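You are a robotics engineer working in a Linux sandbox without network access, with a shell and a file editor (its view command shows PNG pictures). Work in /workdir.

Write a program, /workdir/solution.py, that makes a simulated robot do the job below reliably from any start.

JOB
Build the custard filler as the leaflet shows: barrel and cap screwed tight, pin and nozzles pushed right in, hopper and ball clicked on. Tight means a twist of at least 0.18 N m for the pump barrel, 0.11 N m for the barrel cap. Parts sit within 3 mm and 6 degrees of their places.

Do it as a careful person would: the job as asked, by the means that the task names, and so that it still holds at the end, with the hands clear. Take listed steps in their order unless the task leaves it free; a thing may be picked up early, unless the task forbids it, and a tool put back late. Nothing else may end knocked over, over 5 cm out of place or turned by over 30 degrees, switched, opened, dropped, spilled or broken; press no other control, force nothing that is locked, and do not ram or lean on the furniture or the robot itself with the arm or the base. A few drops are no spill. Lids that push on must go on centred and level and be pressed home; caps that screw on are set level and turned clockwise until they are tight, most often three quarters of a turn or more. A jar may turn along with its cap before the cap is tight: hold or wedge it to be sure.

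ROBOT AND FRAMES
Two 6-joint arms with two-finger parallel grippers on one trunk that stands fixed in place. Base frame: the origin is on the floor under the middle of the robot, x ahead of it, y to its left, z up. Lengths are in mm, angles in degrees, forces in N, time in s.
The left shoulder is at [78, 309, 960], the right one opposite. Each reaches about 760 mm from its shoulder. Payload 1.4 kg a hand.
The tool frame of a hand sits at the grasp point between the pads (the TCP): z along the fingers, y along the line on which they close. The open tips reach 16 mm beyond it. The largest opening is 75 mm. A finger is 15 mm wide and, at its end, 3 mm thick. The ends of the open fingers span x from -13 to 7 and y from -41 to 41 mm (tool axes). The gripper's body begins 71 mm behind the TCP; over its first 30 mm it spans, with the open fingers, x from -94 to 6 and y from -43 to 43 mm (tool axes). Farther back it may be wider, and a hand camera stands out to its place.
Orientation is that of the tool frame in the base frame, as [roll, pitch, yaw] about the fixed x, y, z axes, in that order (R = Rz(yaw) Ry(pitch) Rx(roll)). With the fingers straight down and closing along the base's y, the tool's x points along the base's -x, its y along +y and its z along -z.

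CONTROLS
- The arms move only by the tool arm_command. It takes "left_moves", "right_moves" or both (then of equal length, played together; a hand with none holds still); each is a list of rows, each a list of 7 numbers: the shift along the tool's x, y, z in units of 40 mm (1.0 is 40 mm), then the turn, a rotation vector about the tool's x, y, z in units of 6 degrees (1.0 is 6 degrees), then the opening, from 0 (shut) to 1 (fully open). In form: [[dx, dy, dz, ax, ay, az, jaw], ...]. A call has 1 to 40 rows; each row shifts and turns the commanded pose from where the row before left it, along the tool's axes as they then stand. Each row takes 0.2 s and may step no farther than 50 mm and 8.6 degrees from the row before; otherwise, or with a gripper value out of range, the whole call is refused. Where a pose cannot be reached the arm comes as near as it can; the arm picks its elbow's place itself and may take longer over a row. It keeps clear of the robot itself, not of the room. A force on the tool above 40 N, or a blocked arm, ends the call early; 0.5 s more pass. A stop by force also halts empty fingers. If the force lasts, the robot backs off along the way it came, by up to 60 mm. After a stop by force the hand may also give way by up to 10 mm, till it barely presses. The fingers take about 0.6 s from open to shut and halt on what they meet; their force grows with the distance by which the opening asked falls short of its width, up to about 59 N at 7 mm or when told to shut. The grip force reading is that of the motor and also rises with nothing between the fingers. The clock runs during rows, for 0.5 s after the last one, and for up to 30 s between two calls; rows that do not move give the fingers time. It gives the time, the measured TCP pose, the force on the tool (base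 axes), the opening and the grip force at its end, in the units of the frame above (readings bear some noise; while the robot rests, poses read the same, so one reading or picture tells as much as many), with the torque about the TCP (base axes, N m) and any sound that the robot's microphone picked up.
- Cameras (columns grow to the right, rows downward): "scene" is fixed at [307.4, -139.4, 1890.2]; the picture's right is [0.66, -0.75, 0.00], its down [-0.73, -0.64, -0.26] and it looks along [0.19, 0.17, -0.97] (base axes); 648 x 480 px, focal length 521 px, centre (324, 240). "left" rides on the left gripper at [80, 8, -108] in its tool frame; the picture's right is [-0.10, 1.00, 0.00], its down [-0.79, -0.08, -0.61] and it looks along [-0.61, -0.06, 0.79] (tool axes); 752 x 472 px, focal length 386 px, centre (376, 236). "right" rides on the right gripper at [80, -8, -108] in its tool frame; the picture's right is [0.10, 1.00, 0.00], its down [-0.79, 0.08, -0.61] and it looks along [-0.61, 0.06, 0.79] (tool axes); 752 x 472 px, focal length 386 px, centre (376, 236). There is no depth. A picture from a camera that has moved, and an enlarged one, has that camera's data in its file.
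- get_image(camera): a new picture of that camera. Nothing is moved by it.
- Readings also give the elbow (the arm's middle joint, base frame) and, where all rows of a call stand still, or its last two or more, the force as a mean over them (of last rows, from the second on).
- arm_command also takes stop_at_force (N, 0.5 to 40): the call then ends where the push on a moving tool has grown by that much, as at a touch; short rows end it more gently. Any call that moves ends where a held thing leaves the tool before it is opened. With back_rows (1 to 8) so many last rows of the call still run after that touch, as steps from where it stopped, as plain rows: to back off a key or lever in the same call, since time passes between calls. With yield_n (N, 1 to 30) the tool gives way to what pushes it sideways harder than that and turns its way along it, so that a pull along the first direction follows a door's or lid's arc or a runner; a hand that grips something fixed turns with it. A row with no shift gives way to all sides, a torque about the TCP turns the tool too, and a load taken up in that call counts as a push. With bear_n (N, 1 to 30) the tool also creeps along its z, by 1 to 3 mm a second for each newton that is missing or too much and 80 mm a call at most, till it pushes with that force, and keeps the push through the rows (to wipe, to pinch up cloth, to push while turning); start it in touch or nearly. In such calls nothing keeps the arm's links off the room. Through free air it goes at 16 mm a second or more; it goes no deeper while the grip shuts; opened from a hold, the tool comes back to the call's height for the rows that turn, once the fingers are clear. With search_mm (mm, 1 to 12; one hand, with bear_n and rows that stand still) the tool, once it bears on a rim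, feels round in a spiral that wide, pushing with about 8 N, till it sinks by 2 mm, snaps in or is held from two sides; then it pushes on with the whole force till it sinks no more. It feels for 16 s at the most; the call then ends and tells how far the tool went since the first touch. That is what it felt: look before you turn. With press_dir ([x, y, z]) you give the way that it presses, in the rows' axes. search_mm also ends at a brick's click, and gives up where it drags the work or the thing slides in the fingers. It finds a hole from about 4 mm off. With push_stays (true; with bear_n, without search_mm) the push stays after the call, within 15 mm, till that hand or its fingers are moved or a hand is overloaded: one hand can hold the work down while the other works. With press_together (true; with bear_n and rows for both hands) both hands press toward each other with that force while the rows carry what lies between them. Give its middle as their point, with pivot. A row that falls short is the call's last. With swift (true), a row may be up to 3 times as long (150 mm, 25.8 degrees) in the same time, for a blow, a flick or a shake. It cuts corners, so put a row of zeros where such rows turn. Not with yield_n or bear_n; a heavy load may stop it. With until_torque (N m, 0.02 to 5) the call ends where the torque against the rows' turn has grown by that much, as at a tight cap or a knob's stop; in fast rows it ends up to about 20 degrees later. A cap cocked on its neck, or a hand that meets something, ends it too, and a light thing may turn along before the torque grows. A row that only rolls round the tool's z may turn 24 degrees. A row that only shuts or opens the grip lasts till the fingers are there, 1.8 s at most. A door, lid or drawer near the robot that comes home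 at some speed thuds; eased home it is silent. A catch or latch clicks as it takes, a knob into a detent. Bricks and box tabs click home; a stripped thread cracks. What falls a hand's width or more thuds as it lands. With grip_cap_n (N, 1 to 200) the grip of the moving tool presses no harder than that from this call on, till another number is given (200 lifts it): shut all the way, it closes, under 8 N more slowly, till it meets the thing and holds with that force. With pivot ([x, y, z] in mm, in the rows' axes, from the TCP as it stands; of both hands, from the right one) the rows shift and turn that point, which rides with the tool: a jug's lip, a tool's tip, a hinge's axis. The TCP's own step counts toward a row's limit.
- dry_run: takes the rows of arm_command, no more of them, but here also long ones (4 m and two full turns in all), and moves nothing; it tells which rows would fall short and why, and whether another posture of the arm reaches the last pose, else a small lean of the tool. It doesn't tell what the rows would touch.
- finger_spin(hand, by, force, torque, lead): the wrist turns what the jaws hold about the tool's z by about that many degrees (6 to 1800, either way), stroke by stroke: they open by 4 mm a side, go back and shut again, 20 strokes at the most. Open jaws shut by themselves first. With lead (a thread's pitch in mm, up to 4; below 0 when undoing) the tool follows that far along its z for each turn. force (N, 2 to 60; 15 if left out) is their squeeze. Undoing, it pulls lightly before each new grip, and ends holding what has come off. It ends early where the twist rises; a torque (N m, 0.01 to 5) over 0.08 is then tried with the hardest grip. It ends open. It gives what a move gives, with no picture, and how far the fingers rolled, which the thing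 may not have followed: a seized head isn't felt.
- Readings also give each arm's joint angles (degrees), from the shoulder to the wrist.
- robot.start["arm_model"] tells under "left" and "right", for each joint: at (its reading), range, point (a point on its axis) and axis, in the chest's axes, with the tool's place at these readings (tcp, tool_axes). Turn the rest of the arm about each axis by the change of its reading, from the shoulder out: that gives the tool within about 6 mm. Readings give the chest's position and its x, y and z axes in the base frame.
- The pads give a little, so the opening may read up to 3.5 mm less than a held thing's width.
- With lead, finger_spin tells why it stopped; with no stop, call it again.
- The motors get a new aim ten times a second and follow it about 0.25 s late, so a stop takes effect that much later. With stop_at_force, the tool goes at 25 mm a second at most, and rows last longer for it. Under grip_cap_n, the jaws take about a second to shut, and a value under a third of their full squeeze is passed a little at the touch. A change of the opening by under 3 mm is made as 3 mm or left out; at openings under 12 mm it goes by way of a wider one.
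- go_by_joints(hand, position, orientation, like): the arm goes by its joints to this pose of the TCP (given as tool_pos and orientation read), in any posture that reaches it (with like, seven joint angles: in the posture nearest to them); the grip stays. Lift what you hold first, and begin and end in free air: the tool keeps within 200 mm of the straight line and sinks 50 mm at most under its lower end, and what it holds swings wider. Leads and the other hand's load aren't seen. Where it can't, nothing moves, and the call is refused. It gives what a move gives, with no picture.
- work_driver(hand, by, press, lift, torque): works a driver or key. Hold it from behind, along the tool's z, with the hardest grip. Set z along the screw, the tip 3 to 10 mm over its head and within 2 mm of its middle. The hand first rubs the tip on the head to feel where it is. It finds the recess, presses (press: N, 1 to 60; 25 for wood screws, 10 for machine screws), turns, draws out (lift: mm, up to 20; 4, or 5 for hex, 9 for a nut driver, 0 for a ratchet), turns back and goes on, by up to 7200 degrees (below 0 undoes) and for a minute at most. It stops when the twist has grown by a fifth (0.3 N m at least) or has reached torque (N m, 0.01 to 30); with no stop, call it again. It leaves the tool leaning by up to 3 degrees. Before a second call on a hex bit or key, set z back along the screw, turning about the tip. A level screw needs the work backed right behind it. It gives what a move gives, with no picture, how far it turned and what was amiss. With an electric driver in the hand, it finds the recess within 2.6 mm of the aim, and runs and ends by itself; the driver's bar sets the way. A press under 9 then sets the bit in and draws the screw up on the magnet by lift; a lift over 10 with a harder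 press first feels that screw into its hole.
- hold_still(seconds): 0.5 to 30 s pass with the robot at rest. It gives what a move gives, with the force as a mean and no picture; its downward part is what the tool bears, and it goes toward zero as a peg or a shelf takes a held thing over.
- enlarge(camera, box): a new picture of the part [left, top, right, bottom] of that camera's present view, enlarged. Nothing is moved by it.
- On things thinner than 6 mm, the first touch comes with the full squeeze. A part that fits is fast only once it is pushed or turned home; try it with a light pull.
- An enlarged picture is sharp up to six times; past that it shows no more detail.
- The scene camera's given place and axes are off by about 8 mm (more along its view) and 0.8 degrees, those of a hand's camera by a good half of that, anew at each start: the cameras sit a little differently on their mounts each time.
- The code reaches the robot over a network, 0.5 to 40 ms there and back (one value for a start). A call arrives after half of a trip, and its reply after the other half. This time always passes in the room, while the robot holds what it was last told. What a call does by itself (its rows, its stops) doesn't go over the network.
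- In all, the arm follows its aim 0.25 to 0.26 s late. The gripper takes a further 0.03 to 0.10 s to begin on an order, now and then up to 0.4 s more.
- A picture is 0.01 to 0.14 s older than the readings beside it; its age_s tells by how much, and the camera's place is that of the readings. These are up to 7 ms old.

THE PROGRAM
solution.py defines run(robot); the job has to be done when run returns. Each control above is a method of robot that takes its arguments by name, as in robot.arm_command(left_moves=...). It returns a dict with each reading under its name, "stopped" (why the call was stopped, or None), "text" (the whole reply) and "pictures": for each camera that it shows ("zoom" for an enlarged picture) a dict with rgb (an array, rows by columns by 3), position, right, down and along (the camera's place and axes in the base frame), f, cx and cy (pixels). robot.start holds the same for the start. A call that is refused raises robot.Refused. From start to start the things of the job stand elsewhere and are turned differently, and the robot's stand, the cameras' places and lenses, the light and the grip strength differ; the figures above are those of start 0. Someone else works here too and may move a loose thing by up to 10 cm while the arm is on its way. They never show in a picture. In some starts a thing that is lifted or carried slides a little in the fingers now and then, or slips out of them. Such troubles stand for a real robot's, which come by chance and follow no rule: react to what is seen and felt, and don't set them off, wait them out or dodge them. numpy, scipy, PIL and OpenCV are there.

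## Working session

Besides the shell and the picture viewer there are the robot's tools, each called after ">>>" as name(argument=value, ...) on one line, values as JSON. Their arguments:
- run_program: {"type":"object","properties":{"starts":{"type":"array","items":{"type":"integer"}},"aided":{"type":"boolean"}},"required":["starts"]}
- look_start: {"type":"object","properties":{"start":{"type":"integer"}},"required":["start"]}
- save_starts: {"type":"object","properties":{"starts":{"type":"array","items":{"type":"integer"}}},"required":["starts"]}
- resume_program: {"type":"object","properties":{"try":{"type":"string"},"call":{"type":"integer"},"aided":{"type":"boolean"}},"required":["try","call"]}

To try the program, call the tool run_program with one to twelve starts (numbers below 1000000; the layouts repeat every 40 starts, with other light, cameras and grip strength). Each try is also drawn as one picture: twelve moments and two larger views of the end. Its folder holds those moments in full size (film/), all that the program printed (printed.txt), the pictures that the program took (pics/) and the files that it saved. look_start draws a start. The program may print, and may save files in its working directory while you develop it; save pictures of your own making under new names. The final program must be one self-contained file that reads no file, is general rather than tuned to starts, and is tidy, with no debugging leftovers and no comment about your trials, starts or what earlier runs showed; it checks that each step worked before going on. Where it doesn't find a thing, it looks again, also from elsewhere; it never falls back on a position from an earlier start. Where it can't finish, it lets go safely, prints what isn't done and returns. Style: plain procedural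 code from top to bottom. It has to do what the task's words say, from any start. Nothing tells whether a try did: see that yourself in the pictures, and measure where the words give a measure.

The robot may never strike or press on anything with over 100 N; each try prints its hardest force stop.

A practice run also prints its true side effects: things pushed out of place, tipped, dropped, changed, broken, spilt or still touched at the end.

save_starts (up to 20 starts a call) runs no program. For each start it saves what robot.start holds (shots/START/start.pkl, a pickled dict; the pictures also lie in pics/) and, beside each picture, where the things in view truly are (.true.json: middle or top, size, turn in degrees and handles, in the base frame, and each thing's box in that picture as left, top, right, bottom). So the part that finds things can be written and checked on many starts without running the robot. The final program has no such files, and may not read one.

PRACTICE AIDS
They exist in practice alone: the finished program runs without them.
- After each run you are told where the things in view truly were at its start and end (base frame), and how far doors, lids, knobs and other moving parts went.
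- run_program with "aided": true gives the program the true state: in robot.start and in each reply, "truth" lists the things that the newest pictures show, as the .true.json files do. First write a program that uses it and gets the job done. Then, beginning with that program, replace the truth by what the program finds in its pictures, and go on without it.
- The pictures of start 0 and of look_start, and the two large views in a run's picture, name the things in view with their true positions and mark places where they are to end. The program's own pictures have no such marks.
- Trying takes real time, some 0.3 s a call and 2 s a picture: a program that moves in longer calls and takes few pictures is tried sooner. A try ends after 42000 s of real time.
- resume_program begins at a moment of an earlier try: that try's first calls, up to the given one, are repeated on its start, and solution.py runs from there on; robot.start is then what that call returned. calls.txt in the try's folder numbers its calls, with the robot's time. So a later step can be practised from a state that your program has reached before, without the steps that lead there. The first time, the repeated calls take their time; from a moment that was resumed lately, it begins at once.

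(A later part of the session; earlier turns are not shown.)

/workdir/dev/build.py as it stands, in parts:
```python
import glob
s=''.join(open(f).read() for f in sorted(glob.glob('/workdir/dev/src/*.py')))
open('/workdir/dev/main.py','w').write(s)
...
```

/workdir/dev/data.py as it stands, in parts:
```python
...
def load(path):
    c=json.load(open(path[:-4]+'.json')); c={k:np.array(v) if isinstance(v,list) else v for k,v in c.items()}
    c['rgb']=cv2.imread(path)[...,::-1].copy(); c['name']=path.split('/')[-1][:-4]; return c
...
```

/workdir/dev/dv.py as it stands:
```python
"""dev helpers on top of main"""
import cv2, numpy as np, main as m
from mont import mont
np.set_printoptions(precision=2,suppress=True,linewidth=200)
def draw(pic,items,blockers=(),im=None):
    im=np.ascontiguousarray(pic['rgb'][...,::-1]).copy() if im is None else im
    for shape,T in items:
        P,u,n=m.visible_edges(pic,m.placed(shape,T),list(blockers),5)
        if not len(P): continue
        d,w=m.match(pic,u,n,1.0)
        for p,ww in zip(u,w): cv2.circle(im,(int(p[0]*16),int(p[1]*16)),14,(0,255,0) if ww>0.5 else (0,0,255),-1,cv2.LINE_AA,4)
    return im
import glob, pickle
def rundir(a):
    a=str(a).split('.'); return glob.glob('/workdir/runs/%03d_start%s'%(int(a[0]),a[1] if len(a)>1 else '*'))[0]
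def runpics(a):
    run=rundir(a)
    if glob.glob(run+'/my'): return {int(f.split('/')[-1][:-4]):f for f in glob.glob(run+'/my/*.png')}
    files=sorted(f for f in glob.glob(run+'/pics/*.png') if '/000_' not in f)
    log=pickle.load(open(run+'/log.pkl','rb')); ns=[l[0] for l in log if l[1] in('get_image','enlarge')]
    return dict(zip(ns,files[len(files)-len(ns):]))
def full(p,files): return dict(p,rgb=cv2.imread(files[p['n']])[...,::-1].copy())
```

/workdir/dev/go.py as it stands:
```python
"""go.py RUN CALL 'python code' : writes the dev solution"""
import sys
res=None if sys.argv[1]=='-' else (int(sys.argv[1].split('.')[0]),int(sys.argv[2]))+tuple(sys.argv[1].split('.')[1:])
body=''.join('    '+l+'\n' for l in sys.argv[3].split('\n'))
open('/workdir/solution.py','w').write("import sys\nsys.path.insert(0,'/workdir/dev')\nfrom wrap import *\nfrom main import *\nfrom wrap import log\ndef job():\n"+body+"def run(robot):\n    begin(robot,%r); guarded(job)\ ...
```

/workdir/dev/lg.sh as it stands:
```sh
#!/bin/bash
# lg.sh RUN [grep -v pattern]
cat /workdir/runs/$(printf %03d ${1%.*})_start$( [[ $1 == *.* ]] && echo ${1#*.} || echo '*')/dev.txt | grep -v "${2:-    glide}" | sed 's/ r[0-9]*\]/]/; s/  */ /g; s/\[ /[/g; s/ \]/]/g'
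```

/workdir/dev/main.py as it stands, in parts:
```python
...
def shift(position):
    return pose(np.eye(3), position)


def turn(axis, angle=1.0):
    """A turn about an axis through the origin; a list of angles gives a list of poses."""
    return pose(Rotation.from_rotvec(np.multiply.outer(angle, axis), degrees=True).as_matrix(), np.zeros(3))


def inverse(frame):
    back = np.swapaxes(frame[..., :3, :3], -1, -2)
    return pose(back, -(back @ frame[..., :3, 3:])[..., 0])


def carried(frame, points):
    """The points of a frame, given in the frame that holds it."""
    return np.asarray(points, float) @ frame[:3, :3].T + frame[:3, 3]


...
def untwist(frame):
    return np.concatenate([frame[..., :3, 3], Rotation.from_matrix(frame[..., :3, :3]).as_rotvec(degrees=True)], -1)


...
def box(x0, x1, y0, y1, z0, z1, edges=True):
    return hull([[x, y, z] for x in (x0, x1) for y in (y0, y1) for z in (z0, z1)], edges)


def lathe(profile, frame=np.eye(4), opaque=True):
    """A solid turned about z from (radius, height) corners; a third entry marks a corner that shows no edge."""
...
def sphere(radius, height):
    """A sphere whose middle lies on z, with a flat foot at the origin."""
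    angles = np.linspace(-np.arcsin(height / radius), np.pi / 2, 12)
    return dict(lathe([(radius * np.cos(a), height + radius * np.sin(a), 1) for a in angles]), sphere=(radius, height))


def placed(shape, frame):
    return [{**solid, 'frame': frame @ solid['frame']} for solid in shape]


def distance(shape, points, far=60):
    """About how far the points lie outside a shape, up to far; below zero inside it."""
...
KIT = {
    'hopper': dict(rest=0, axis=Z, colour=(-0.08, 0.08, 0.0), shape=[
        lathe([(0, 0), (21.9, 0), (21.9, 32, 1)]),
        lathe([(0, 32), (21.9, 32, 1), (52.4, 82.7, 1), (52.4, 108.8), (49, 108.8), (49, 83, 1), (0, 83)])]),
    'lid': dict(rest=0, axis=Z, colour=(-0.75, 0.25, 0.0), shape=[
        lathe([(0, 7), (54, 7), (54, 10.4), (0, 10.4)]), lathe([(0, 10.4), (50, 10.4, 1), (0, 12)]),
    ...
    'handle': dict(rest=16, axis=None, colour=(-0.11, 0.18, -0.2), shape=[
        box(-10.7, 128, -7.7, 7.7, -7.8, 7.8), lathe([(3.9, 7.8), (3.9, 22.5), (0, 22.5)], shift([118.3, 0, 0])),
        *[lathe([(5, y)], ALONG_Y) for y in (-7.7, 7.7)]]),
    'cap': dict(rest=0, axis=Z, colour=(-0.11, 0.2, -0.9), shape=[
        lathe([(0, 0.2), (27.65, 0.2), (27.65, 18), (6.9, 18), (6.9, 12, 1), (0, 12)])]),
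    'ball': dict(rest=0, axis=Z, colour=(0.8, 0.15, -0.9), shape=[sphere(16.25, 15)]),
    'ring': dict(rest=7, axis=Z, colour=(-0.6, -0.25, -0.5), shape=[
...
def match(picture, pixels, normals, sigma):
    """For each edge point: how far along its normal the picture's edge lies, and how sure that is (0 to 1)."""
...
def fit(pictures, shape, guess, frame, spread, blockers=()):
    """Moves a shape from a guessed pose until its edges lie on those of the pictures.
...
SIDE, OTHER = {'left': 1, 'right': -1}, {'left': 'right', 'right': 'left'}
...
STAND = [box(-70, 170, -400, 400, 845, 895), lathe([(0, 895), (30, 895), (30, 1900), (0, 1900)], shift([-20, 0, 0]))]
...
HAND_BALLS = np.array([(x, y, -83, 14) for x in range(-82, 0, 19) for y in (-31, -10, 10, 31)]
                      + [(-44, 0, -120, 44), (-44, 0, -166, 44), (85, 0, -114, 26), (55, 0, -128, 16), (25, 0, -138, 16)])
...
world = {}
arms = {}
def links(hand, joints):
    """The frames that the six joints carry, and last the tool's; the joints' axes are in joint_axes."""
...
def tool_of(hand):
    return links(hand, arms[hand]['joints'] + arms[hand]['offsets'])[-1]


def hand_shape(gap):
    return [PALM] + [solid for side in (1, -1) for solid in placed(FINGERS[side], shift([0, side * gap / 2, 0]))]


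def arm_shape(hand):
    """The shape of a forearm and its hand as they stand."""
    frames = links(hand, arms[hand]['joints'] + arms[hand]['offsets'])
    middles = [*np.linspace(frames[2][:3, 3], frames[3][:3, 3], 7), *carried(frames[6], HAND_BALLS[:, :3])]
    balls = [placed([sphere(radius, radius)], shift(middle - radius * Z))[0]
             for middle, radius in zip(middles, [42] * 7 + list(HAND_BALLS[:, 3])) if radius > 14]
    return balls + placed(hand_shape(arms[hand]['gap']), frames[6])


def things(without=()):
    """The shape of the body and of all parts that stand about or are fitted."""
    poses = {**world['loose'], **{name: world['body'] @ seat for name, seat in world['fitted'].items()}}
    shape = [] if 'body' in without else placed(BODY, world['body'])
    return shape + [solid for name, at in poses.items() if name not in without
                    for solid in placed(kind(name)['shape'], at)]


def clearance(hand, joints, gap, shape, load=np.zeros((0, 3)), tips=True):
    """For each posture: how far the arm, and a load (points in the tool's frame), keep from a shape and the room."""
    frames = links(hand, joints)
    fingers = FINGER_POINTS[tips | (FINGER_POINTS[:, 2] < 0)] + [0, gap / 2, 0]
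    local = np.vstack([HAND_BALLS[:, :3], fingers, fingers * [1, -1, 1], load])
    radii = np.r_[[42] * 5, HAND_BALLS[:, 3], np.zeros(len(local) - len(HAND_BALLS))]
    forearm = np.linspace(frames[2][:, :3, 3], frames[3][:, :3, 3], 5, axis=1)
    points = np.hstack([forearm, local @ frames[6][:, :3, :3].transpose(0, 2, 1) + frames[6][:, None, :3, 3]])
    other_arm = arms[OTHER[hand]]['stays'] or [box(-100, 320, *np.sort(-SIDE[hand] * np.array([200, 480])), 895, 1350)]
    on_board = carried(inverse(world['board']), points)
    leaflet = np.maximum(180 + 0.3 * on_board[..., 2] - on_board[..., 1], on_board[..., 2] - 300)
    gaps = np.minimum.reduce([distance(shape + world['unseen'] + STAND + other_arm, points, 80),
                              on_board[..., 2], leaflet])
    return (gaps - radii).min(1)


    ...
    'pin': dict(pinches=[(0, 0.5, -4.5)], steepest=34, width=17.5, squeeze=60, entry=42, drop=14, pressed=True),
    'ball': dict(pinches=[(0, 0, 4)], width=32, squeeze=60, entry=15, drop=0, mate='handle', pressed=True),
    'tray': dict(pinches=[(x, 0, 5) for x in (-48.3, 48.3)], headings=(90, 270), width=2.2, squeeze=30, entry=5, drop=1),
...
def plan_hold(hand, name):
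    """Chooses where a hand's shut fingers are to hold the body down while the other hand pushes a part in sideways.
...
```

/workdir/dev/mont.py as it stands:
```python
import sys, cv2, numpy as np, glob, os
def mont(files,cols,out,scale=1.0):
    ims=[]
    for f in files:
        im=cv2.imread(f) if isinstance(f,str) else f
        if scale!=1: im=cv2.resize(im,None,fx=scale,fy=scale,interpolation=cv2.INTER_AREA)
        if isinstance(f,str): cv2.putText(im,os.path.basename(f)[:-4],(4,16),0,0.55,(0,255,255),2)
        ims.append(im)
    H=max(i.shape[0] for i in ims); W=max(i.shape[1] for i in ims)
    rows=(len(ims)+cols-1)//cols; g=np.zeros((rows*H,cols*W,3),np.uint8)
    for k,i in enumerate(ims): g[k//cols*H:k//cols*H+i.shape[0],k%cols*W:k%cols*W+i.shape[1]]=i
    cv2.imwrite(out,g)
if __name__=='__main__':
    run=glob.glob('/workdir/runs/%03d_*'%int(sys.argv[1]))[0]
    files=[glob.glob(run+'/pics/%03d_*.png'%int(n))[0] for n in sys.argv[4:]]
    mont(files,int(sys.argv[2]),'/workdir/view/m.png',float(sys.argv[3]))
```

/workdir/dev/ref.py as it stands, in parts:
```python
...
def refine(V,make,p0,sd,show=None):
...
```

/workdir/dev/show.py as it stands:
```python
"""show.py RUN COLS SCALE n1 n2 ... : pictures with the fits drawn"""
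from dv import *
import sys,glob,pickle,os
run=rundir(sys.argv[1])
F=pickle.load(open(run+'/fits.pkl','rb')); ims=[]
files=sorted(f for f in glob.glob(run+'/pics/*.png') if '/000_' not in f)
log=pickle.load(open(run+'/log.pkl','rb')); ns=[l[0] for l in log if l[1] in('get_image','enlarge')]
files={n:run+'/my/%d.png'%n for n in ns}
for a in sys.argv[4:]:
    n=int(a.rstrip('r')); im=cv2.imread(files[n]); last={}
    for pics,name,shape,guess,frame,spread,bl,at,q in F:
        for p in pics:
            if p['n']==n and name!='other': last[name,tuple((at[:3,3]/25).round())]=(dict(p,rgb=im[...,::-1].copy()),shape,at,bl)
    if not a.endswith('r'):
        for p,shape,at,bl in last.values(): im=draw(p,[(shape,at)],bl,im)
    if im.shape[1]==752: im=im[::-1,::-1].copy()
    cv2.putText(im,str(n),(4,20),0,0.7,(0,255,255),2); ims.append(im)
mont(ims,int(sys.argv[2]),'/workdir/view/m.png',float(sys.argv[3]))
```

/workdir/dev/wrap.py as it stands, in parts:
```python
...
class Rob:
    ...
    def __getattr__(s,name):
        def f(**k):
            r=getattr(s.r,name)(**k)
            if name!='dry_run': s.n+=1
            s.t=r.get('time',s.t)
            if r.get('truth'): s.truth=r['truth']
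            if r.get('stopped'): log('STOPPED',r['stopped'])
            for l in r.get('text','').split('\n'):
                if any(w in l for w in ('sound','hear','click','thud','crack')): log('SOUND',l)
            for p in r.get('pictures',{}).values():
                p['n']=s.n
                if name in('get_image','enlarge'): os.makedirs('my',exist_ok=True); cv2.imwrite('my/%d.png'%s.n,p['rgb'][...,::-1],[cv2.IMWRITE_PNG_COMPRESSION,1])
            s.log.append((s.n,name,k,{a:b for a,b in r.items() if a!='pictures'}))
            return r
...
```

>>> resume_program(try="035_start0", call=790, aided=true)

```text
start 0: the program ran to its end; ended at 1218 s after 120 calls; force stops 0; side effects: none; picture: runs/037_start0/film.png
truly, at the start (base frame, mm): filler body middle [510.0, 40.0, 855.0], turned -91.0 degrees; valve cone middle [428.0, 288.0, 764.0], turned -91.0 degrees; seal ring middle [429.0, 448.0, 763.0], turned -91.0 degrees; valve cone middle [427.0, 228.0, 764.0], turned -91.0 degrees; seal ring middle [428.0, 363.0, 763.0], turned -91.0 degrees; return spring middle [558.0, -153.0, 767.0], turned -91.0 degrees; piston middle [517.0, 258.0, 788.0], turned -91.0 degrees; dose collar middle [558.0, -223.0, 759.0], turned -91.0 degrees; pump handle middle [642.0, -334.0, 776.0], turned -91.0 degrees; pivot pin middle [460.0, -307.0, 772.0], turned -91.0 degrees; drip catcher middle [643.0, -184.0, 761.0], turned -91.0 degrees; filling nozzle middle [458.0, -162.0, 772.0], turned -91.0 degrees; filling nozzle middle [458.0, -232.0, 772.0], turned -91.0 degrees; hopper top middle [628.0, 276.0, 767.0], turned -91.0 degrees; pump barrel middle [519.0, 438.0, 789.0], turned -91.0 degrees; barrel cap middle [518.0, 348.0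, 761.0], turned -91.0 degrees
truly, at the end (base frame, mm): filler body middle [511.0, 40.0, 855.0], turned -91.0 degrees; seal ring middle [555.0, -28.0, 818.0], turned -153.0 degrees; valve cone middle [557.0, 122.0, 834.0], turned -97.0 degrees; seal ring middle [557.0, 122.0, 818.0], turned -161.0 degrees; piston middle [556.0, -28.0, 900.0], turned -98.0 degrees; dose collar middle [556.0, -28.0, 912.0], turned -88.0 degrees; pump handle middle [557.0, -16.0, 953.0], turned -89.0 degrees; pivot pin middle [551.0, 43.0, 945.0], turned -89.0 degrees; drip catcher middle [644.0, -184.0, 761.0], turned -91.0 degrees; filling nozzle middle [459.0, -162.0, 772.0], turned -91.0 degrees; filling nozzle middle [458.0, -232.0, 772.0], turned -91.0 degrees; hopper top middle [628.0, 277.0, 767.0], turned -91.0 degrees; barrel cap middle [556.0, -28.0, 896.0], turned -74.0 degrees; ball grip middle [558.0, -76.0, 969.0], turned -67.0 degrees; custard hopper middle [630.0, 427.0, 806.0], turned -91.0 degrees; filler board middle [536.0, 37.0, 756.0], turned -91.0 degrees
```

```bash
cd /workdir/dev; ./lg.sh 37 "    glide\|fit body\|fit pin\|trim\|look pin" | cut -c1-150 | tail -n +8 | head -70
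```

```text
[801 1079s] TRUTH body [511.0, 40.0, 855.0] -91.0 0 [('pivot pin', [0, -12, 194], 0, 89)]
[802 1084s] rock [0.7 -3.2 0.6 1. -0.1 -0.3]
[805 1085s] PUSH 12 [0. -3. -0.5 0.7 -0.2 -0.4] [-9.92 0.66 0.25] 80.0 [-3. 0. -2. -11. 8. 0.]
[805 1085s] TRUTH body [511.0, 40.0, 855.0] -91.0 0 [('pivot pin', [0, -7, 194], 0, 90)]
[806 1090s] rock [1.4 0.7 -0.4 1. -0.5 -0.3]
[809 1091s] PUSH 16 [0.2 -0.7 -0.5 0.5 -0.4 -0.1] [-17.66 -0.85 -0.6] 111.0 [-4. 1. -3. -14. 10. 0.]
[809 1091s] TRUTH body [511.0, 40.0, 855.0] -91.0 0 [('pivot pin', [0, -5, 194], 1, 90)]
[810 1096s] rock [1.4 1. 0. 0.7 -0.6 -0.2]
[813 1097s] PUSH 20 [0.2 -0.6 -0.5 0.6 -0.5 -0.2] [-19.43 1.03 -0.09] 142.0 [-5. 1. -4. -19. 13. 0.]
[813 1097s] TRUTH body [511.0, 40.0, 855.0] -91.0 0 [('pivot pin', [0, -4, 194], 1, 90)]
[822 1111s] SEATED pin 0.55 [0.3 -0.8 -0.5 0.3 -0. 0.3]
[822 1111s] TRUTH body [511.0, 40.0, 855.0] -91.0 0 [('pump handle', [59, 1, 201], 1, 1), ('pivot pin', [0, -5, 194], 1, 90)]
[822 1111s] STATE pin
[822 1111s] grasp ball right tilt 42 1.1 1.08
[828 1121s] fit ball [828] q 0.69 d [0.5 0.4 1.9 0. -0. 0.]
[832 1125s] fit ball [832] q 0.69 d [0.3 0. -0.1 -0. -0. -0.]
[833 1126s] pick miss [0.1 -0.2 0.3 0.2 -0.1 0.1]
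[834 1128s] gap 30.7 for 32 [-1.9 -0.3 0.6 0.2 -0.6 0.]
[837 1130s] fit ball [837] q 0.56 d [0.3 -0. -2.8 -0. 0.7 -0.]
[841 1135s] fit handle [840, 841] q 0.73 d [-0.2 0.2 0.2 1.1 -0.1 0.7]
[841 1135s] fit ball [841] q 0.63 d [-0.1 0.2 0.1 0. 0. 0.]
[841 1135s] look ball [16.6 -43.3 60.1 -0.5 0.6 -0.7] [-0.1 1.9 -1.4]
[847 1140s] fit handle [846, 847] q 0.71 d [-0.6 0.3 -0.2 0.4 0.1 0.3]
[847 1140s] fit ball [847] q 0.63 d [0.3 -0.1 -0.5 -0. 0. -0.]
[847 1140s] look ball [1.6 -2. 25. -0.6 -0. -0.2] [-0.7 2.9 -1.7]
[850 1145s] dip 0 [-0.5 0. 14.3 -1.1 0.1 -0.] inside 11
[851 1150s] rock [0. 1.5 13.3 0.2 0.3 -0.2]
[854 1150s] fit handle [853, 854] q 0.70 d [-0.5 0.4 1.6 -0.8 1.1 0.7]
[854 1150s] fit ball [854] q 0.62 d [-0. -0.1 -0. -0. 0. -0.]
[854 1150s] look ball [-0.6 -0.2 16.3 1.1 -0.9 -0.9] [-1.1 4.8 -2.4]
[860 1156s] fit handle [859, 860] q 0.73 d [-0.4 -0.2 -1.7 0.4 -1.2 0.4]
[860 1156s] fit ball [860] q 0.63 d [0. 0. 0. 0. -0. 0.]
[860 1156s] look ball [1.8 -1.7 23.5 -0.6 1.3 -0.7] [-1.7 5.3 -1.7]
[864 1162s] dip 0 [0.3 -0.9 13.6 -1.2 1.3 -0.5] inside 11
[865 1166s] rock [3.3 -7.4 1.6 -2.3 -0.5 0.1]
[868 1167s] fit handle [867, 868] q 0.74 d [1.1 -0.6 1.3 1.2 0.9 -1.3]
[868 1167s] fit ball [868] q 0.62 d [0. -0.1 -0.1 -0. 0. -0.]
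[868 1167s] look ball [1.9 -4.6 2.3 -3.4 -1.2 1.3] [-0.4 2. -2.3]
[874 1173s] fit handle [873, 874] q 0.71 d [-0.2 -0.2 -0.7 -0.9 -0.6 -1.]
[874 1173s] fit ball [874] q 0.60 d [0. 0.1 0. 0. -0. 0.]
[874 1173s] look ball [0.7 3.1 23.5 1.1 0.5 1.] [-0.6 -0.2 -1.8]
[879 1181s] dip 1.2 [-0.9 1.7 14.6 0. 0.5 1.4] inside 11
[880 1185s] rock [0.2 1. 14.8 -0. 0.4 0.]
[883 1186s] fit handle [882, 883] q 0.70 d [-0. 0.2 1.6 0.6 1.2 0.1]
[883 1186s] fit ball [883] q 0.62 d [-0.1 -0. 0.1 -0. 0. -0.]
[883 1186s] look ball [-0.6 0.9 16.3 -0.5 -0.8 -0.] [-0.5 0.2 -2.7]
[889 1192s] fit handle [888, 889] q 0.72 d [0.1 -0.3 -1.7 -0.2 -1.4 0.2]
[889 1192s] fit ball [889] q 0.64 d [-0. 0.1 0.1 0. -0. 0.]
[889 1192s] look ball [1.7 -2.1 23.6 0.1 1.3 -0.3] [-0.6 0.3 -1.5]
[893 1198s] dip -1.2 [0. -1.6 7.4 -1.3 0.9 -0.1] inside 11
[896 1199s] fit handle [895, 896] q 0.74 d [-0.9 0.3 -0.1 0. 0. 0.6]
[896 1199s] fit ball [896] q 0.59 d [-0.1 -0.1 -0. -0. 0. -0.]
[896 1199s] look ball [1.3 -2.9 7.5 -1.4 1. -0.6] [-1.5 1.9 -1.5]
[896 1199s] STATE entered ball
[897 1204s] rock [2.4 -3.6 -0.2 -1.6 -0.2 -0.2]
[900 1205s] fit handle [899, 900] q 0.72 d [0.3 0.3 1.9 0.4 1.5 -0.1]
[900 1205s] fit ball [900] q 0.61 d [0.1 0. -0.1 0. -0. 0.]
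[900 1205s] look ball [1.6 -3.6 2. -1.8 -1.7 -0.2] [-1.1 2. -2.7]
[900 1205s] PUSH 4 [1.6 -3.6 2. -1.8 -1.7 -0.2] [-0.63 -0.24 2.75] 24.0 [0. 2. 0. 2. 0. -0.]
[900 1205s] TRUTH body [511.0, 40.0, 855.0] -91.0 0 [('ball grip', [118, 1, 216], 24, 2)]
[901 1210s] rock [-0.4 -3. -1.2 -0.8 -0.5 0.1]
[904 1211s] fit handle [903, 904] q 0.74 d [-0.4 0.4 0.3 -0.5 0.4 0.9]
[904 1211s] fit ball [904] q 0.61 d [-0.1 0. 0.1 0. 0. 0.]
[904 1211s] look ball [1.4 -3.7 1.3 -0.1 -0.9 -1.] [-1.5 4.4 -3.2]
[904 1211s] PUSH 8 [1.4 -3.7 1.3 -0.1 -0.9 -1.] [-2.53 -1.36 7.59] 61.0 [-0. 4. 2. 5. -0. 0.]
[904 1211s] TRUTH body [511.0, 40.0, 855.0] -91.0 0 [('ball grip', [118, 3, 215], 24, 3)]
[910 1217s] look ball [-1.5 4.4 -3.2]
[910 1217s] fit ball [910] q 0.50 d [-1. 1.2 2.4 0. 0. -0.]
[910 1217s] SEATED ball 0.5 [-1. 1.2 2.4 0. 0. -0.]
[910 1217s] TRUTH body [511.0, 40.0, 855.0] -91.0 0 [('ball grip', [118, 4, 217], 24, 1)]
```

```bash
cd /workdir/dev; python3 - <<'E'
import pickle,collections,re
for run in ('035','036','037'):
    L=pickle.load(open('/workdir/runs/%s_start0/log.pkl'%run,'rb'))
    c=collections.Counter()
    for n,name,k,r in L:
        for l in r.get('text','').split('\n'):
            c[re.sub(r'[-\d.]+','#',l)[:60]]+=1
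    print([k for k in c if not re.match('(left|right)_|chest|time',k)])
print([x for x in L[-1][3]['truth'] if x['name'] in('ball grip','custard hopper','filler board','hopper top','filling nozzle','pump handle')])
E
python3 show.py 37 3 0.66 832 837 847 904 904r 910
```

```text
["right joints allow a turn about the tool's z of: [#, #]", 'taken', '# times; it has an f, cx and cy of its own', "left joints allow a turn about the tool's z of: [#, #]", 'the left forearm leant on something, up to # N']
['taken', '# times; it has an f, cx and cy of its own', "right joints allow a turn about the tool's z of: [#, #]", 'stops so far: #', 'stopped in row # (right hand): the arm was blocked (hand on ', 'stopped in row # (right hand): the held thing left the tool;']
["right joints allow a turn about the tool's z of: [#, #]", 'taken', '# times; it has an f, cx and cy of its own', "left joints allow a turn about the tool's z of: [#, #]"]
[{'name': 'pump handle', 'centre': [557.0, -16.0, 953.0], 'size': [139.0, 16.0, 32.0], 'yaw': -89.0, 'tilt': 1, 'foot_top_z': [936.0, 970.0]}, {'name': 'filling nozzle', 'centre': [459.0, -162.0, 772.0], 'size': [20.0, 20.0, 84.0], 'yaw': -91.0, 'tilt': 90, 'foot_top_z': [762.0, 782.0]}, {'name': 'filling nozzle', 'centre': [458.0, -232.0, 772.0], 'size': [20.0, 20.0, 84.0], 'yaw': -91.0, 'tilt': 90, 'foot_top_z': [762.0, 782.0]}, {'name': 'hopper top', 'centre': [628.0, 277.0, 767.0], 'size': [108.0, 108.0, 30.0], 'yaw': -91.0, 'tilt': 0, 'foot_top_z': [752.0, 782.0]}, {'name': 'ball grip', 'centre': [558.0, -76.0, 969.0], 'size': [32.0, 32.0, 30.0], 'yaw': -67.0, 'tilt': 1, 'foot_top_z': [953.0, 984.0]}, {'name': 'custard hopper', 'centre': [630.0, 427.0, 806.0], 'size': [104.0, 104.0, 108.0], 'yaw': -91.0, 'tilt': 0, 'foot_top_z': [752.0, 860.0]},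 {'name': 'filler board', 'centre': [536.0, 37.0, 756.0], 'size': [920.0, 330.0, 32.0], 'yaw': -91.0, 'tilt': 0, 'foot_top_z': [740.0, 772.0]}]
```

View /workdir/view/m.png

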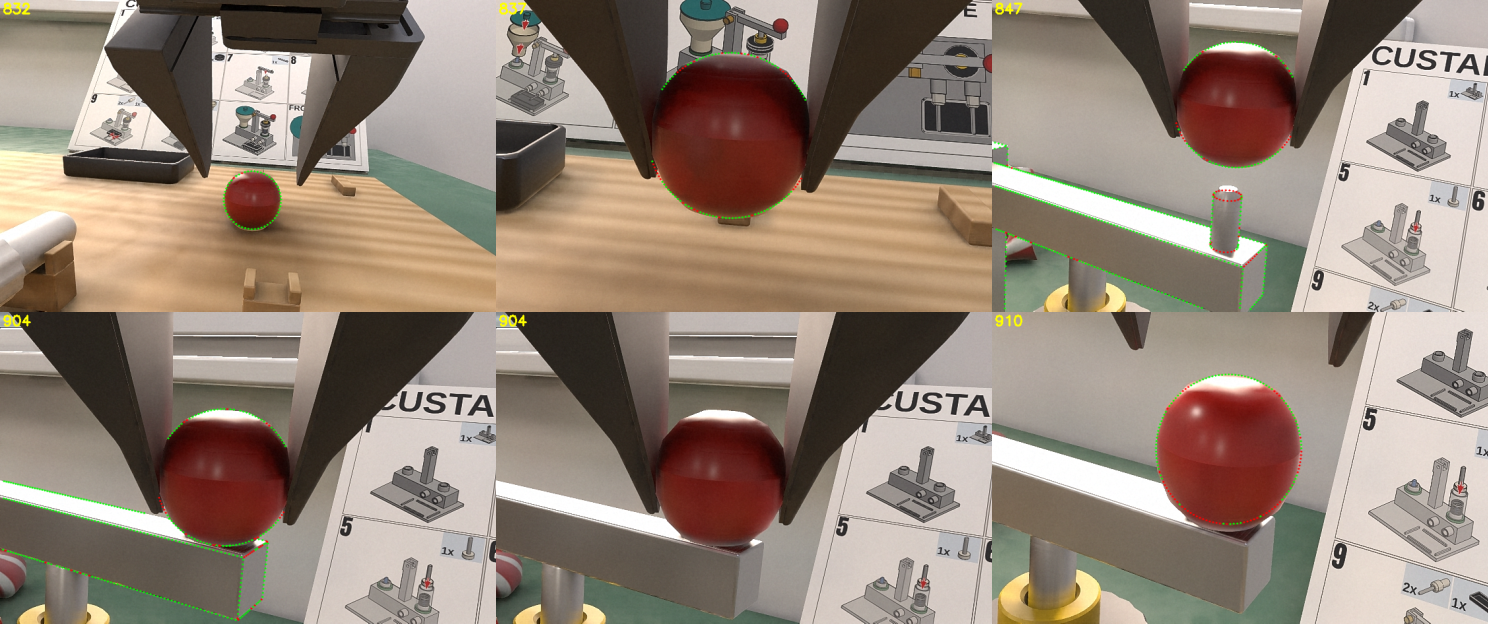

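```bash
cd /workdir/dev; cat > t2.py <<'E'
from dv import *
from main import *
import glob
for f in sorted(glob.glob('/workdir/runs/*/log.pkl')):
    for e in pickle.load(open(f,'rb')):
        if len(e)==4:
            n,name,k,r=e
            for l in r.get('text','').split('\n'):
                if 'leant' in l or 'sound' in l or 'click' in l: print(f[14:24],n,name,l)
L=pickle.load(open(rundir(35)+'/log.pkl','rb'))
for n,name,k,r in L:
    if n in(766,767,768,769,770): print(n,r['left_joint angles'],r['left_force'],r['right_force'],r['right_tool_pos'])
w,a=pickle.load(open(rundir(35)+'/state_769.pkl','rb')); world.update(w); arms.update(a)
print(clearance('left',[a['left']['joints']+a['left']['offsets']],0,[],tips=False))
fr=links('left',a['left']['joints']+a['left']['offsets']); R=tool_of('right')
print('left frames in right tool',[carried(inverse(R),f[:3,3]).round() for f in fr])
E
python3 t2.py; python3 - <<'E'
import cv2
im=cv2.imread('/workdir/runs/036_start0/my/794.png'); cv2.imwrite('/workdir/view/m.png',cv2.resize(im,None,fx=1.5,fy=1.5,interpolation=cv2.INTER_CUBIC))
E
```

```text
Traceback (most recent call last):
  File "/workdir/dev/t2.py", line 8, in <module>
    for l in r.get('text','').split('\n'):
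             ^^^^^
AttributeError: 'float' object has no attribute 'get'
```

View /workdir/view/m.png

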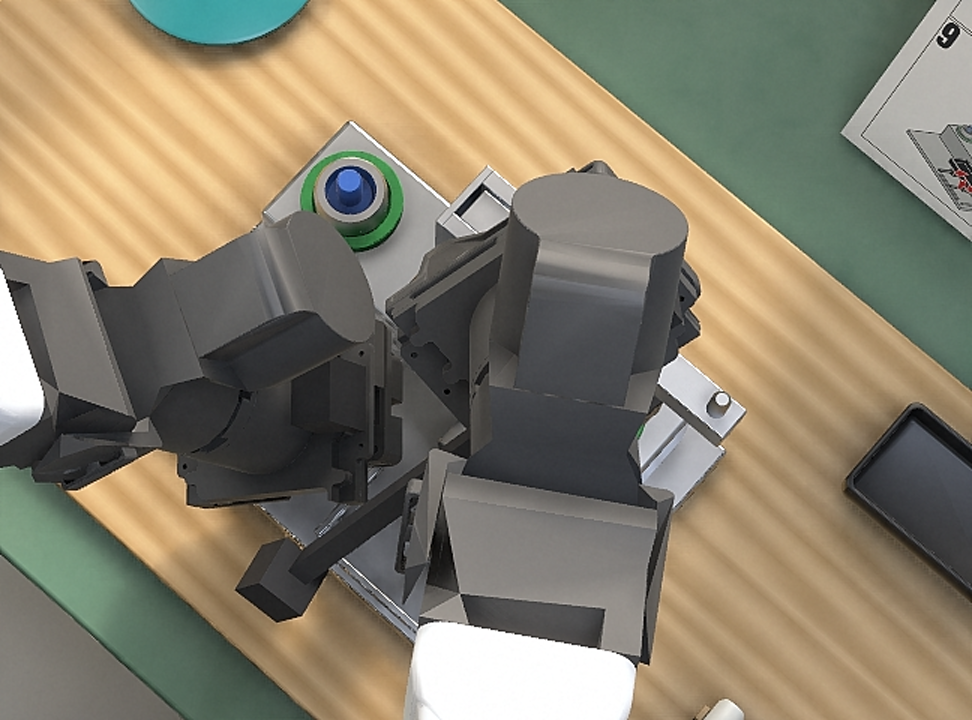

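```bash
cd /workdir/dev; sed -i 's/if len(e)==4:/if len(e)==4 and isinstance(e[3],dict):/' t2.py; python3 t2.py
```

```text
035_start0 767 arm_command the left forearm leant on something, up to 9 N
035_start0 768 arm_command the left forearm leant on something, up to 10 N
035_start0 769 arm_command the left forearm leant on something, up to 6 N
035_start0 770 arm_command the left forearm leant on something, up to 5 N
035_start0 774 arm_command the left forearm leant on something, up to 7 N
035_start0 778 arm_command the left forearm leant on something, up to 5 N
766 [-20.7, -9.1, 0.0, 100.5, 79.4, 91.2, -0.8] [1.2, 1.6, 0.2] [-2.2, 1.2, 1.2] [497.6, 39.7, 965.5]
767 [31.0, 31.4, 0.0, 105.2, 13.2, 82.4, -18.2] [-3.0, 3.3, 1.4] [-2.0, -0.5, 0.7] [498.3, 39.0, 965.4]
768 [30.5, 35.1, 0.0, 106.0, 3.5, 81.4, -17.9] [0.4, 0.7, 2.8] [-2.4, -0.8, -1.2] [498.3, 38.3, 964.9]
769 [29.9, 37.7, 0.0, 107.4, 6.3, 82.0, -18.1] [2.8, -0.5, 21.9] [-2.1, -0.2, -0.9] [498.4, 38.2, 964.4]
770 [29.8, 37.7, 0.0, 107.4, 6.3, 82.0, -18.1] [1.6, -0.8, 22.8] [-5.1, -1.7, -1.3] [498.8, 38.0, 964.2]
[24.27]
left frames in right tool [array([ 449.,  226., -127.]), array([ 432.,  218., -122.]), array([ 193.,  270., -221.]), array([103., 101., -56.]), array([103.,  51.,  -2.]), array([103.,  51.,  -2.]), array([146., -70., 113.])]
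```

```bash
cd /workdir/dev; python3 - <<'E'
import glob
s=open('src/d_arm.py').read()
a=s.index("def arm_shape("); b=s.index("def things(")
s=s[:a]+'''def arm_balls(frames):
    """The middles and radii of balls that cover the forearm, the wrist and the hand without its fingers."""
    balls = [(2, (245 * k / 6, 0, 60 * k / 6, 42)) for k in range(7)] + [(3, (35, 0, 50, 40)), (3, (74, 0, 62, 40))]
    balls += [(6, ball) for ball in HAND_BALLS]
    middles = np.stack([frames[k][..., :3, :] @ [*ball[:3], 1] for k, ball in balls], -2)
    return middles, np.array([ball[3] for _, ball in balls])


def arm_shape(hand):
    """The shape of a forearm and its hand as they stand."""
    frames = links(hand, arms[hand]['joints'] + arms[hand]['offsets'])
    balls = [placed([sphere(radius, radius)], shift(middle - radius * Z))[0] for middle, radius in zip(*arm_balls(frames))]
    return balls + placed(hand_shape(arms[hand]['gap']), frames[6])


'''+s[b:]
a=s.index("    local = np.vstack([HAND_BALLS[:, :3]"); b=s.index("    on_board = ")
s=s[:a]+'''    local, (middles, radii) = np.vstack([fingers, fingers * [1, -1, 1], load]), arm_balls(frames)
    points = np.hstack([middles, local @ frames[6][:, :3, :3].transpose(0, 2, 1) + frames[6][:, None, :3, 3]])
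    other_arm = arms[OTHER[hand]]['stays'] or [box(-100, 300, *np.sort(-SIDE[hand] * np.array([220, 460])), 915, 1350)]
'''+s[b:]
s=s.replace("""    gaps = np.minimum.reduce([distance(shape + world['unseen'] + STAND + other_arm, points, 80),
                              on_board[..., 2], leaflet])
    return (gaps - radii).min(1)""","""    gaps = np.minimum.reduce([distance(shape + world['unseen'] + STAND, points, 80), on_board[..., 2], leaflet,
                              distance(other_arm, points, 100) - 20])
    return (gaps - np.r_[radii, np.zeros(len(local))]).min(1)""")
open('src/d_arm.py','w').write(s)
f=[f for f in glob.glob('src/*.py') if "sphere(16.25, 15)" in open(f).read()][0]
s=open(f).read()
s=s.replace("sphere(16.25, 15)","sphere(16.5, 15)")
s=s.replace("box(-10.7, 128, -7.7, 7.7, -7.8, 7.8), lathe([(3.9, 7.8), (3.9, 22.5), (0, 22.5)], shift([118.3, 0, 0])),","box(-10.7, 128, -7.7, 7.7, -7.8, 7.8),\n        lathe([(3.9, 7.8), (3.9, 22, 1), (2.5, 24), (0, 24)], shift([118.3, 0, 0])),")
open(f,'w').write(s)
s=open('wrap.py').read()
s=s.replace("('sound','hear','click','thud','crack')","('sound','hear','click','thud','crack','leant')")
open('wrap.py','w').write(s)
E
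sed -i "s/width=32, squeeze=60, entry=15, drop=0, mate='handle'/width=32, squeeze=60, entry=16, drop=0, mate='handle'/" src/f_planning.py
python3 build.py; cat > t2.py <<'E'
from dv import *
import main as m
from main import *
w,a=pickle.load(open(rundir(35)+'/state_769.pkl','rb')); world.update(w); arms.update(a)
arms['right']['stays']=arm_shape('right')
print(clearance('left',[a['left']['joints']+a['left']['offsets']],0,[],tips=False))
import time; t=time.process_time(); plan_hold('left','pin'); print(time.process_time()-t)
E
python3 t2.py;  python3 go.py 37 896 "name='ball'; hand='right'
press(hand,name,-5)
look(hand,name)
save('pressed')
for k in range(3):
    glide(hand,shift(8*Z)@tool_of(hand),30); look(hand,name); truth('ball','handle'); log(arms[hand]['force'])
"
```

```text
[-25.91]
  hold left ((-100, -112, 12), 160, 0) 1.08 [17. 44. 90. 46. 90. 85.]
0.268940489
```

>>> resume_program(try="037_start0", call=896, aided=true)

```text
start 0: the program ran to its end; ended at 1248 s after 40 calls; force stops 0; side effects: cf ball is still touched; picture: runs/038_start0/film.png
truly, at the start (base frame, mm): filler body middle [510.0, 40.0, 855.0], turned -91.0 degrees; valve cone middle [428.0, 288.0, 764.0], turned -91.0 degrees; seal ring middle [429.0, 448.0, 763.0], turned -91.0 degrees; valve cone middle [427.0, 228.0, 764.0], turned -91.0 degrees; seal ring middle [428.0, 363.0, 763.0], turned -91.0 degrees; return spring middle [558.0, -153.0, 767.0], turned -91.0 degrees; piston middle [517.0, 258.0, 788.0], turned -91.0 degrees; dose collar middle [558.0, -223.0, 759.0], turned -91.0 degrees; pump handle middle [642.0, -334.0, 776.0], turned -91.0 degrees; pivot pin middle [460.0, -307.0, 772.0], turned -91.0 degrees; drip catcher middle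 [643.0, -184.0, 761.0], turned -91.0 degrees; filling nozzle middle [458.0, -162.0, 772.0], turned -91.0 degrees; filling nozzle middle [458.0, -232.0, 772.0], turned -91.0 degrees; hopper top middle [628.0, 276.0, 767.0], turned -91.0 degrees; pump barrel middle [519.0, 438.0, 789.0], turned -91.0 degrees; barrel cap middle [518.0, 348.0, 761.0], turned -91.0 degrees
truly, at the end (base frame, mm): filler body middle [511.0, 40.0, 855.0], turned -91.0 degrees; seal ring middle [555.0, -28.0, 818.0], turned -153.0 degrees; valve cone middle [557.0, 123.0, 834.0], turned -97.0 degrees; seal ring middle [557.0, 122.0, 818.0], turned -161.0 degrees; return spring middle [554.0, -27.0, 849.0], turned -69.0 degrees; piston middle [556.0, -27.0, 900.0], turned -98.0 degrees; dose collar middle [556.0, -27.0, 912.0], turned -88.0 degrees; pump handle middle [554.0, -17.0, 954.0], turned -92.0 degrees; pivot pin middle [551.0, 41.0, 946.0], turned -92.0 degrees; drip catcher middle [644.0, -184.0, 761.0], turned -91.0 degrees; filling nozzle middle [459.0, -162.0, 772.0], turned -91.0 degrees; filling nozzle middle [458.0, -232.0, 772.0], turned -91.0 degrees; hopper top middle [628.0, 277.0, 767.0], turned -91.0 degrees; pump barrel middle [556.0, -28.0, 859.0], turned -112.0 degrees; barrel cap middle [556.0, -28.0, 896.0], turned -74.0 degrees; ball grip middle [552.0, -77.0, 969.0], turned -65.0 degrees
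```

```bash
cd /workdir/dev; ./lg.sh 38 "    glide\|fit \|trim\|rock" | cut -c1-150 | head -70
```

```text
[900 1205s] look ball [0.8 -2. 1.5 -2. -1.6 -0.1] [-1.3 1.8 -2.3]
[900 1205s] PUSH 4 [0.8 -2. 1.5 -2. -1.6 -0.1] [-0.29 -0.43 2.89] 24.0 [0. 2. 0. 2. 0. -0.]
[900 1205s] TRUTH body [511.0, 40.0, 855.0] -91.0 0 [('ball grip', [118, 0, 216], 24, 2)]
[904 1211s] look ball [0.7 -2.2 0.9 0.3 -0.7 -0.9] [-1.8 4. -2.9]
[904 1211s] PUSH 8 [0.7 -2.2 0.9 0.3 -0.7 -0.9] [-0.74 -0.36 8.1] 62.0 [-0. 4. 2. 5. -0. -0.]
[904 1211s] TRUTH body [511.0, 40.0, 855.0] -91.0 0 [('ball grip', [118, 2, 215], 24, 4)]
[908 1217s] look ball [0.7 -2.3 0.9 -0.1 -0.7 -0.9] [-1.8 5.4 -3.6]
[908 1217s] PUSH 12 [0.7 -2.3 0.9 -0.1 -0.7 -0.9] [-2.68 -1.63 11.85] 94.0 [0. 5. 3. 8. -1. -0.]
[908 1217s] TRUTH body [511.0, 40.0, 855.0] -91.0 0 [('ball grip', [118, 3, 214], 25, 3)]
[909 1222s] SOUND heard: snap
[912 1223s] look ball [0.8 -2.3 0.2 -0.7 -0.1 -0.9] [-1.7 5.9 -3.5]
[912 1223s] PUSH 16 [0.8 -2.3 0.2 -0.7 -0.1 -0.9] [-1.31 -2.17 16.4] 123.0 [0. 7. 4. 11. -1. -0.]
[912 1223s] TRUTH body [511.0, 40.0, 855.0] -91.0 0 [('ball grip', [118, 4, 214], 25, 3)]
[916 1229s] look ball [0.9 -2.5 0.3 -0.5 -0.1 -1.1] [-1.6 6.9 -3.8]
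[916 1229s] PUSH 20 [0.9 -2.5 0.3 -0.5 -0.1 -1.1] [-0.9 -2.26 20.3] 149.0 [0. 8. 5. 14. -0. -1.]
[916 1229s] TRUTH body [511.0, 40.0, 855.0] -91.0 0 [('ball grip', [118, 5, 214], 25, 3)]
[920 1236s] look ball [0.9 -2.2 0.2 -0.5 -0.1 -1.1] [-1.8 7.4 -3.8]
[920 1236s] PUSH 24 [0.9 -2.2 0.2 -0.5 -0.1 -1.1] [-2.14 -2.68 22.83] 175.0 [0. 9. 6. 18. -0. -1.]
[920 1236s] TRUTH body [511.0, 40.0, 855.0] -91.0 0 [('ball grip', [119, 5, 214], 26, 3)]
[924 1239s] look ball [1. -2.5 0.4 -0.3 0.4 -1.3] [-0.6 7.5 -3.1]
[924 1239s] STATE pressed
[928 1242s] look ball [1.2 -2.8 0.5 -0.6 0.5 -0.8] [0. 5.4 -2.9]
[928 1242s] TRUTH body [511.0, 40.0, 855.0] -91.0 0 [('pump handle', [59, 2, 201], 2, 2), ('ball grip', [119, 4, 215], 25, 2)]
[928 1242s] [0.74 0.04 -2.48]
[932 1245s] look ball [1.4 -3.2 0.6 -0.6 0.5 0.8] [0.1 2. -2.2]
[932 1245s] TRUTH body [511.0, 40.0, 855.0] -91.0 0 [('pump handle', [59, 0, 202], 0, 2), ('ball grip', [119, 1, 216], 26, 2)]
[932 1245s] [0.56 0.36 -3.18]
[936 1248s] look ball [1.3 -2.8 0.5 -0.6 0.5 2.1] [0.5 -0.8 -1.4]
[936 1248s] TRUTH body [511.0, 40.0, 855.0] -91.0 0 [('pump handle', [59, -1, 202], -1, 2), ('ball grip', [119, -2, 217], 26, 2)]
[936 1248s] [0.75 0.83 -4.53]
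```

```bash
cd /workdir/dev; cat > t1.py <<'E'
from ref import *
import main as m
out=[]
for run,ns in (('37',(841,847,860,874,889,900,904)),('38',(908,920,932,936)),('34',(734,)),('33',(830,))):
    f=runpics(run); F=pickle.load(open(rundir(run)+'/fits.pkl','rb')); L={l[0]:l[3] for l in pickle.load(open(rundir(run)+'/log.pkl','rb'))}
    for n in ns:
        body=[x for x in F if x[1]=='body' and x[0][-1]['n']==n][-1][7]
        x=[x for x in F if x[1]=='handle' and x[0][-1]['n']==n][-1]
        T=[t for k in range(n-3,n+1) for t in L[k].get('truth',[])]
        b=[t for t in T if t['name']=='filler body'][-1]; h=[t for t in T if t['name']=='pump handle'][-1]; B=shift(b['centre'])@turn(Z,b['yaw'])@shift([-2.5,45,-103])
        out.append(([full(p,f) for p in x[0]],x,body,carried(inverse(B),h['centre']),n))
for hy,hz,r,x1 in ((7.7,7.8,3.9,128),(7.6,7.65,3.9,128),(7.7,7.7,3.9,127.5),(7.7,7.8,4,127.2)):
    sh=[box(-10.7,x1,-hy,hy,-hz,hz),lathe([(r,hz),(r,22,1),(2.5,24),(0,24)],shift([118.3,0,0]))]+KIT['handle']['shape'][2:]
    E=[];Q=[]
    for pics,x,body,t,n in out:
        at,q=fit(pics,sh,x[7],x[7],[0.7,0.7,0.7,1,1,0.7],x[6]); E.append(np.r_[carried(inverse(body)@at,[58.5,0,8])-t,untwist(inverse(body)@at)[:3]]); Q.append(q)
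    E=np.array(E); print(hy,hz,r,x1,'mid err',E[:,:3].mean(0),E[:,1].round(1),'origin',E[:,3:].mean(0),np.mean(Q).round(3))
V=[(p,x[7],x[6]) for p,x,b,t,n in out[:5]+out[-2:]]
def make(hy,hz,r,x1,xp,zt): return [box(-10.7,x1,-hy,hy,-hz,hz),lathe([(r,hz),(r,zt,1),(2.5,24),(0,24)],shift([xp,0,0]))]
refine(V,make,[7.7,7.8,3.9,128,118.3,22],[.2,.2,.2,.5,.5,.5])
E
python3 t1.py; python3 -c "
import pickle
L=pickle.load(open('/workdir/runs/038_start0/log.pkl','rb'))
print([ (k,v) for l in L if l[0]==909 for k,v in l[3].items() if not k.startswith(('left','right','truth','text'))])"
```

```text
7.7 7.8 3.9 128 mid err [-0.58  0.83 -0.45] [ 0.2  0.6  0.9  0.8 -0.   1.3  1.   1.5  1.7  1.1  0.8  0.6  0.4] origin [ -0.82   1.04 193.97] 0.743
7.6 7.65 3.9 128 mid err [ 0.02 -0.32  0.16] [-0.7 -0.5 -0.3 -0.3 -1.2 -0.  -0.4  0.2  0.4 -0.3 -0.5 -0.4 -0.2] origin [ -0.21   0.09 194.5 ] 0.744
7.7 7.7 3.9 127.5 mid err [ 0.12  0.25 -0.13] [-0.6  0.1  0.4  0.3 -0.6  0.7  0.3  0.9  1.   0.4  0.1  0.2  0.1] origin [ -0.1    0.74 194.17] 0.745
7.7 7.8 4 127.2 mid err [ 0.08  0.84 -0.46] [-0.4  0.7  0.9  0.9 -0.   1.4  1.   1.6  1.8  1.2  0.9  0.5  0.4] origin [ -0.14   1.35 193.83] 0.736
[  7.58   7.66   3.86 127.72 118.21  21.68] sd [0.06 0.02 0.03 0.32 0.32 0.24] q [0.76 0.77 0.75 0.75 0.74 0.77 0.75 0.76 0.75 0.76 0.78 0.77]
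[('stopped', None), ('time', 1222.2), ('chest position', [-0.4, 0.1, 959.9]), ('chest axes', [[1.0, 0.0, 0.0003], [0.0, 1.0, 0.0], [-0.0003, 0.0, 1.0]]), ('heard', 'snap')]
```

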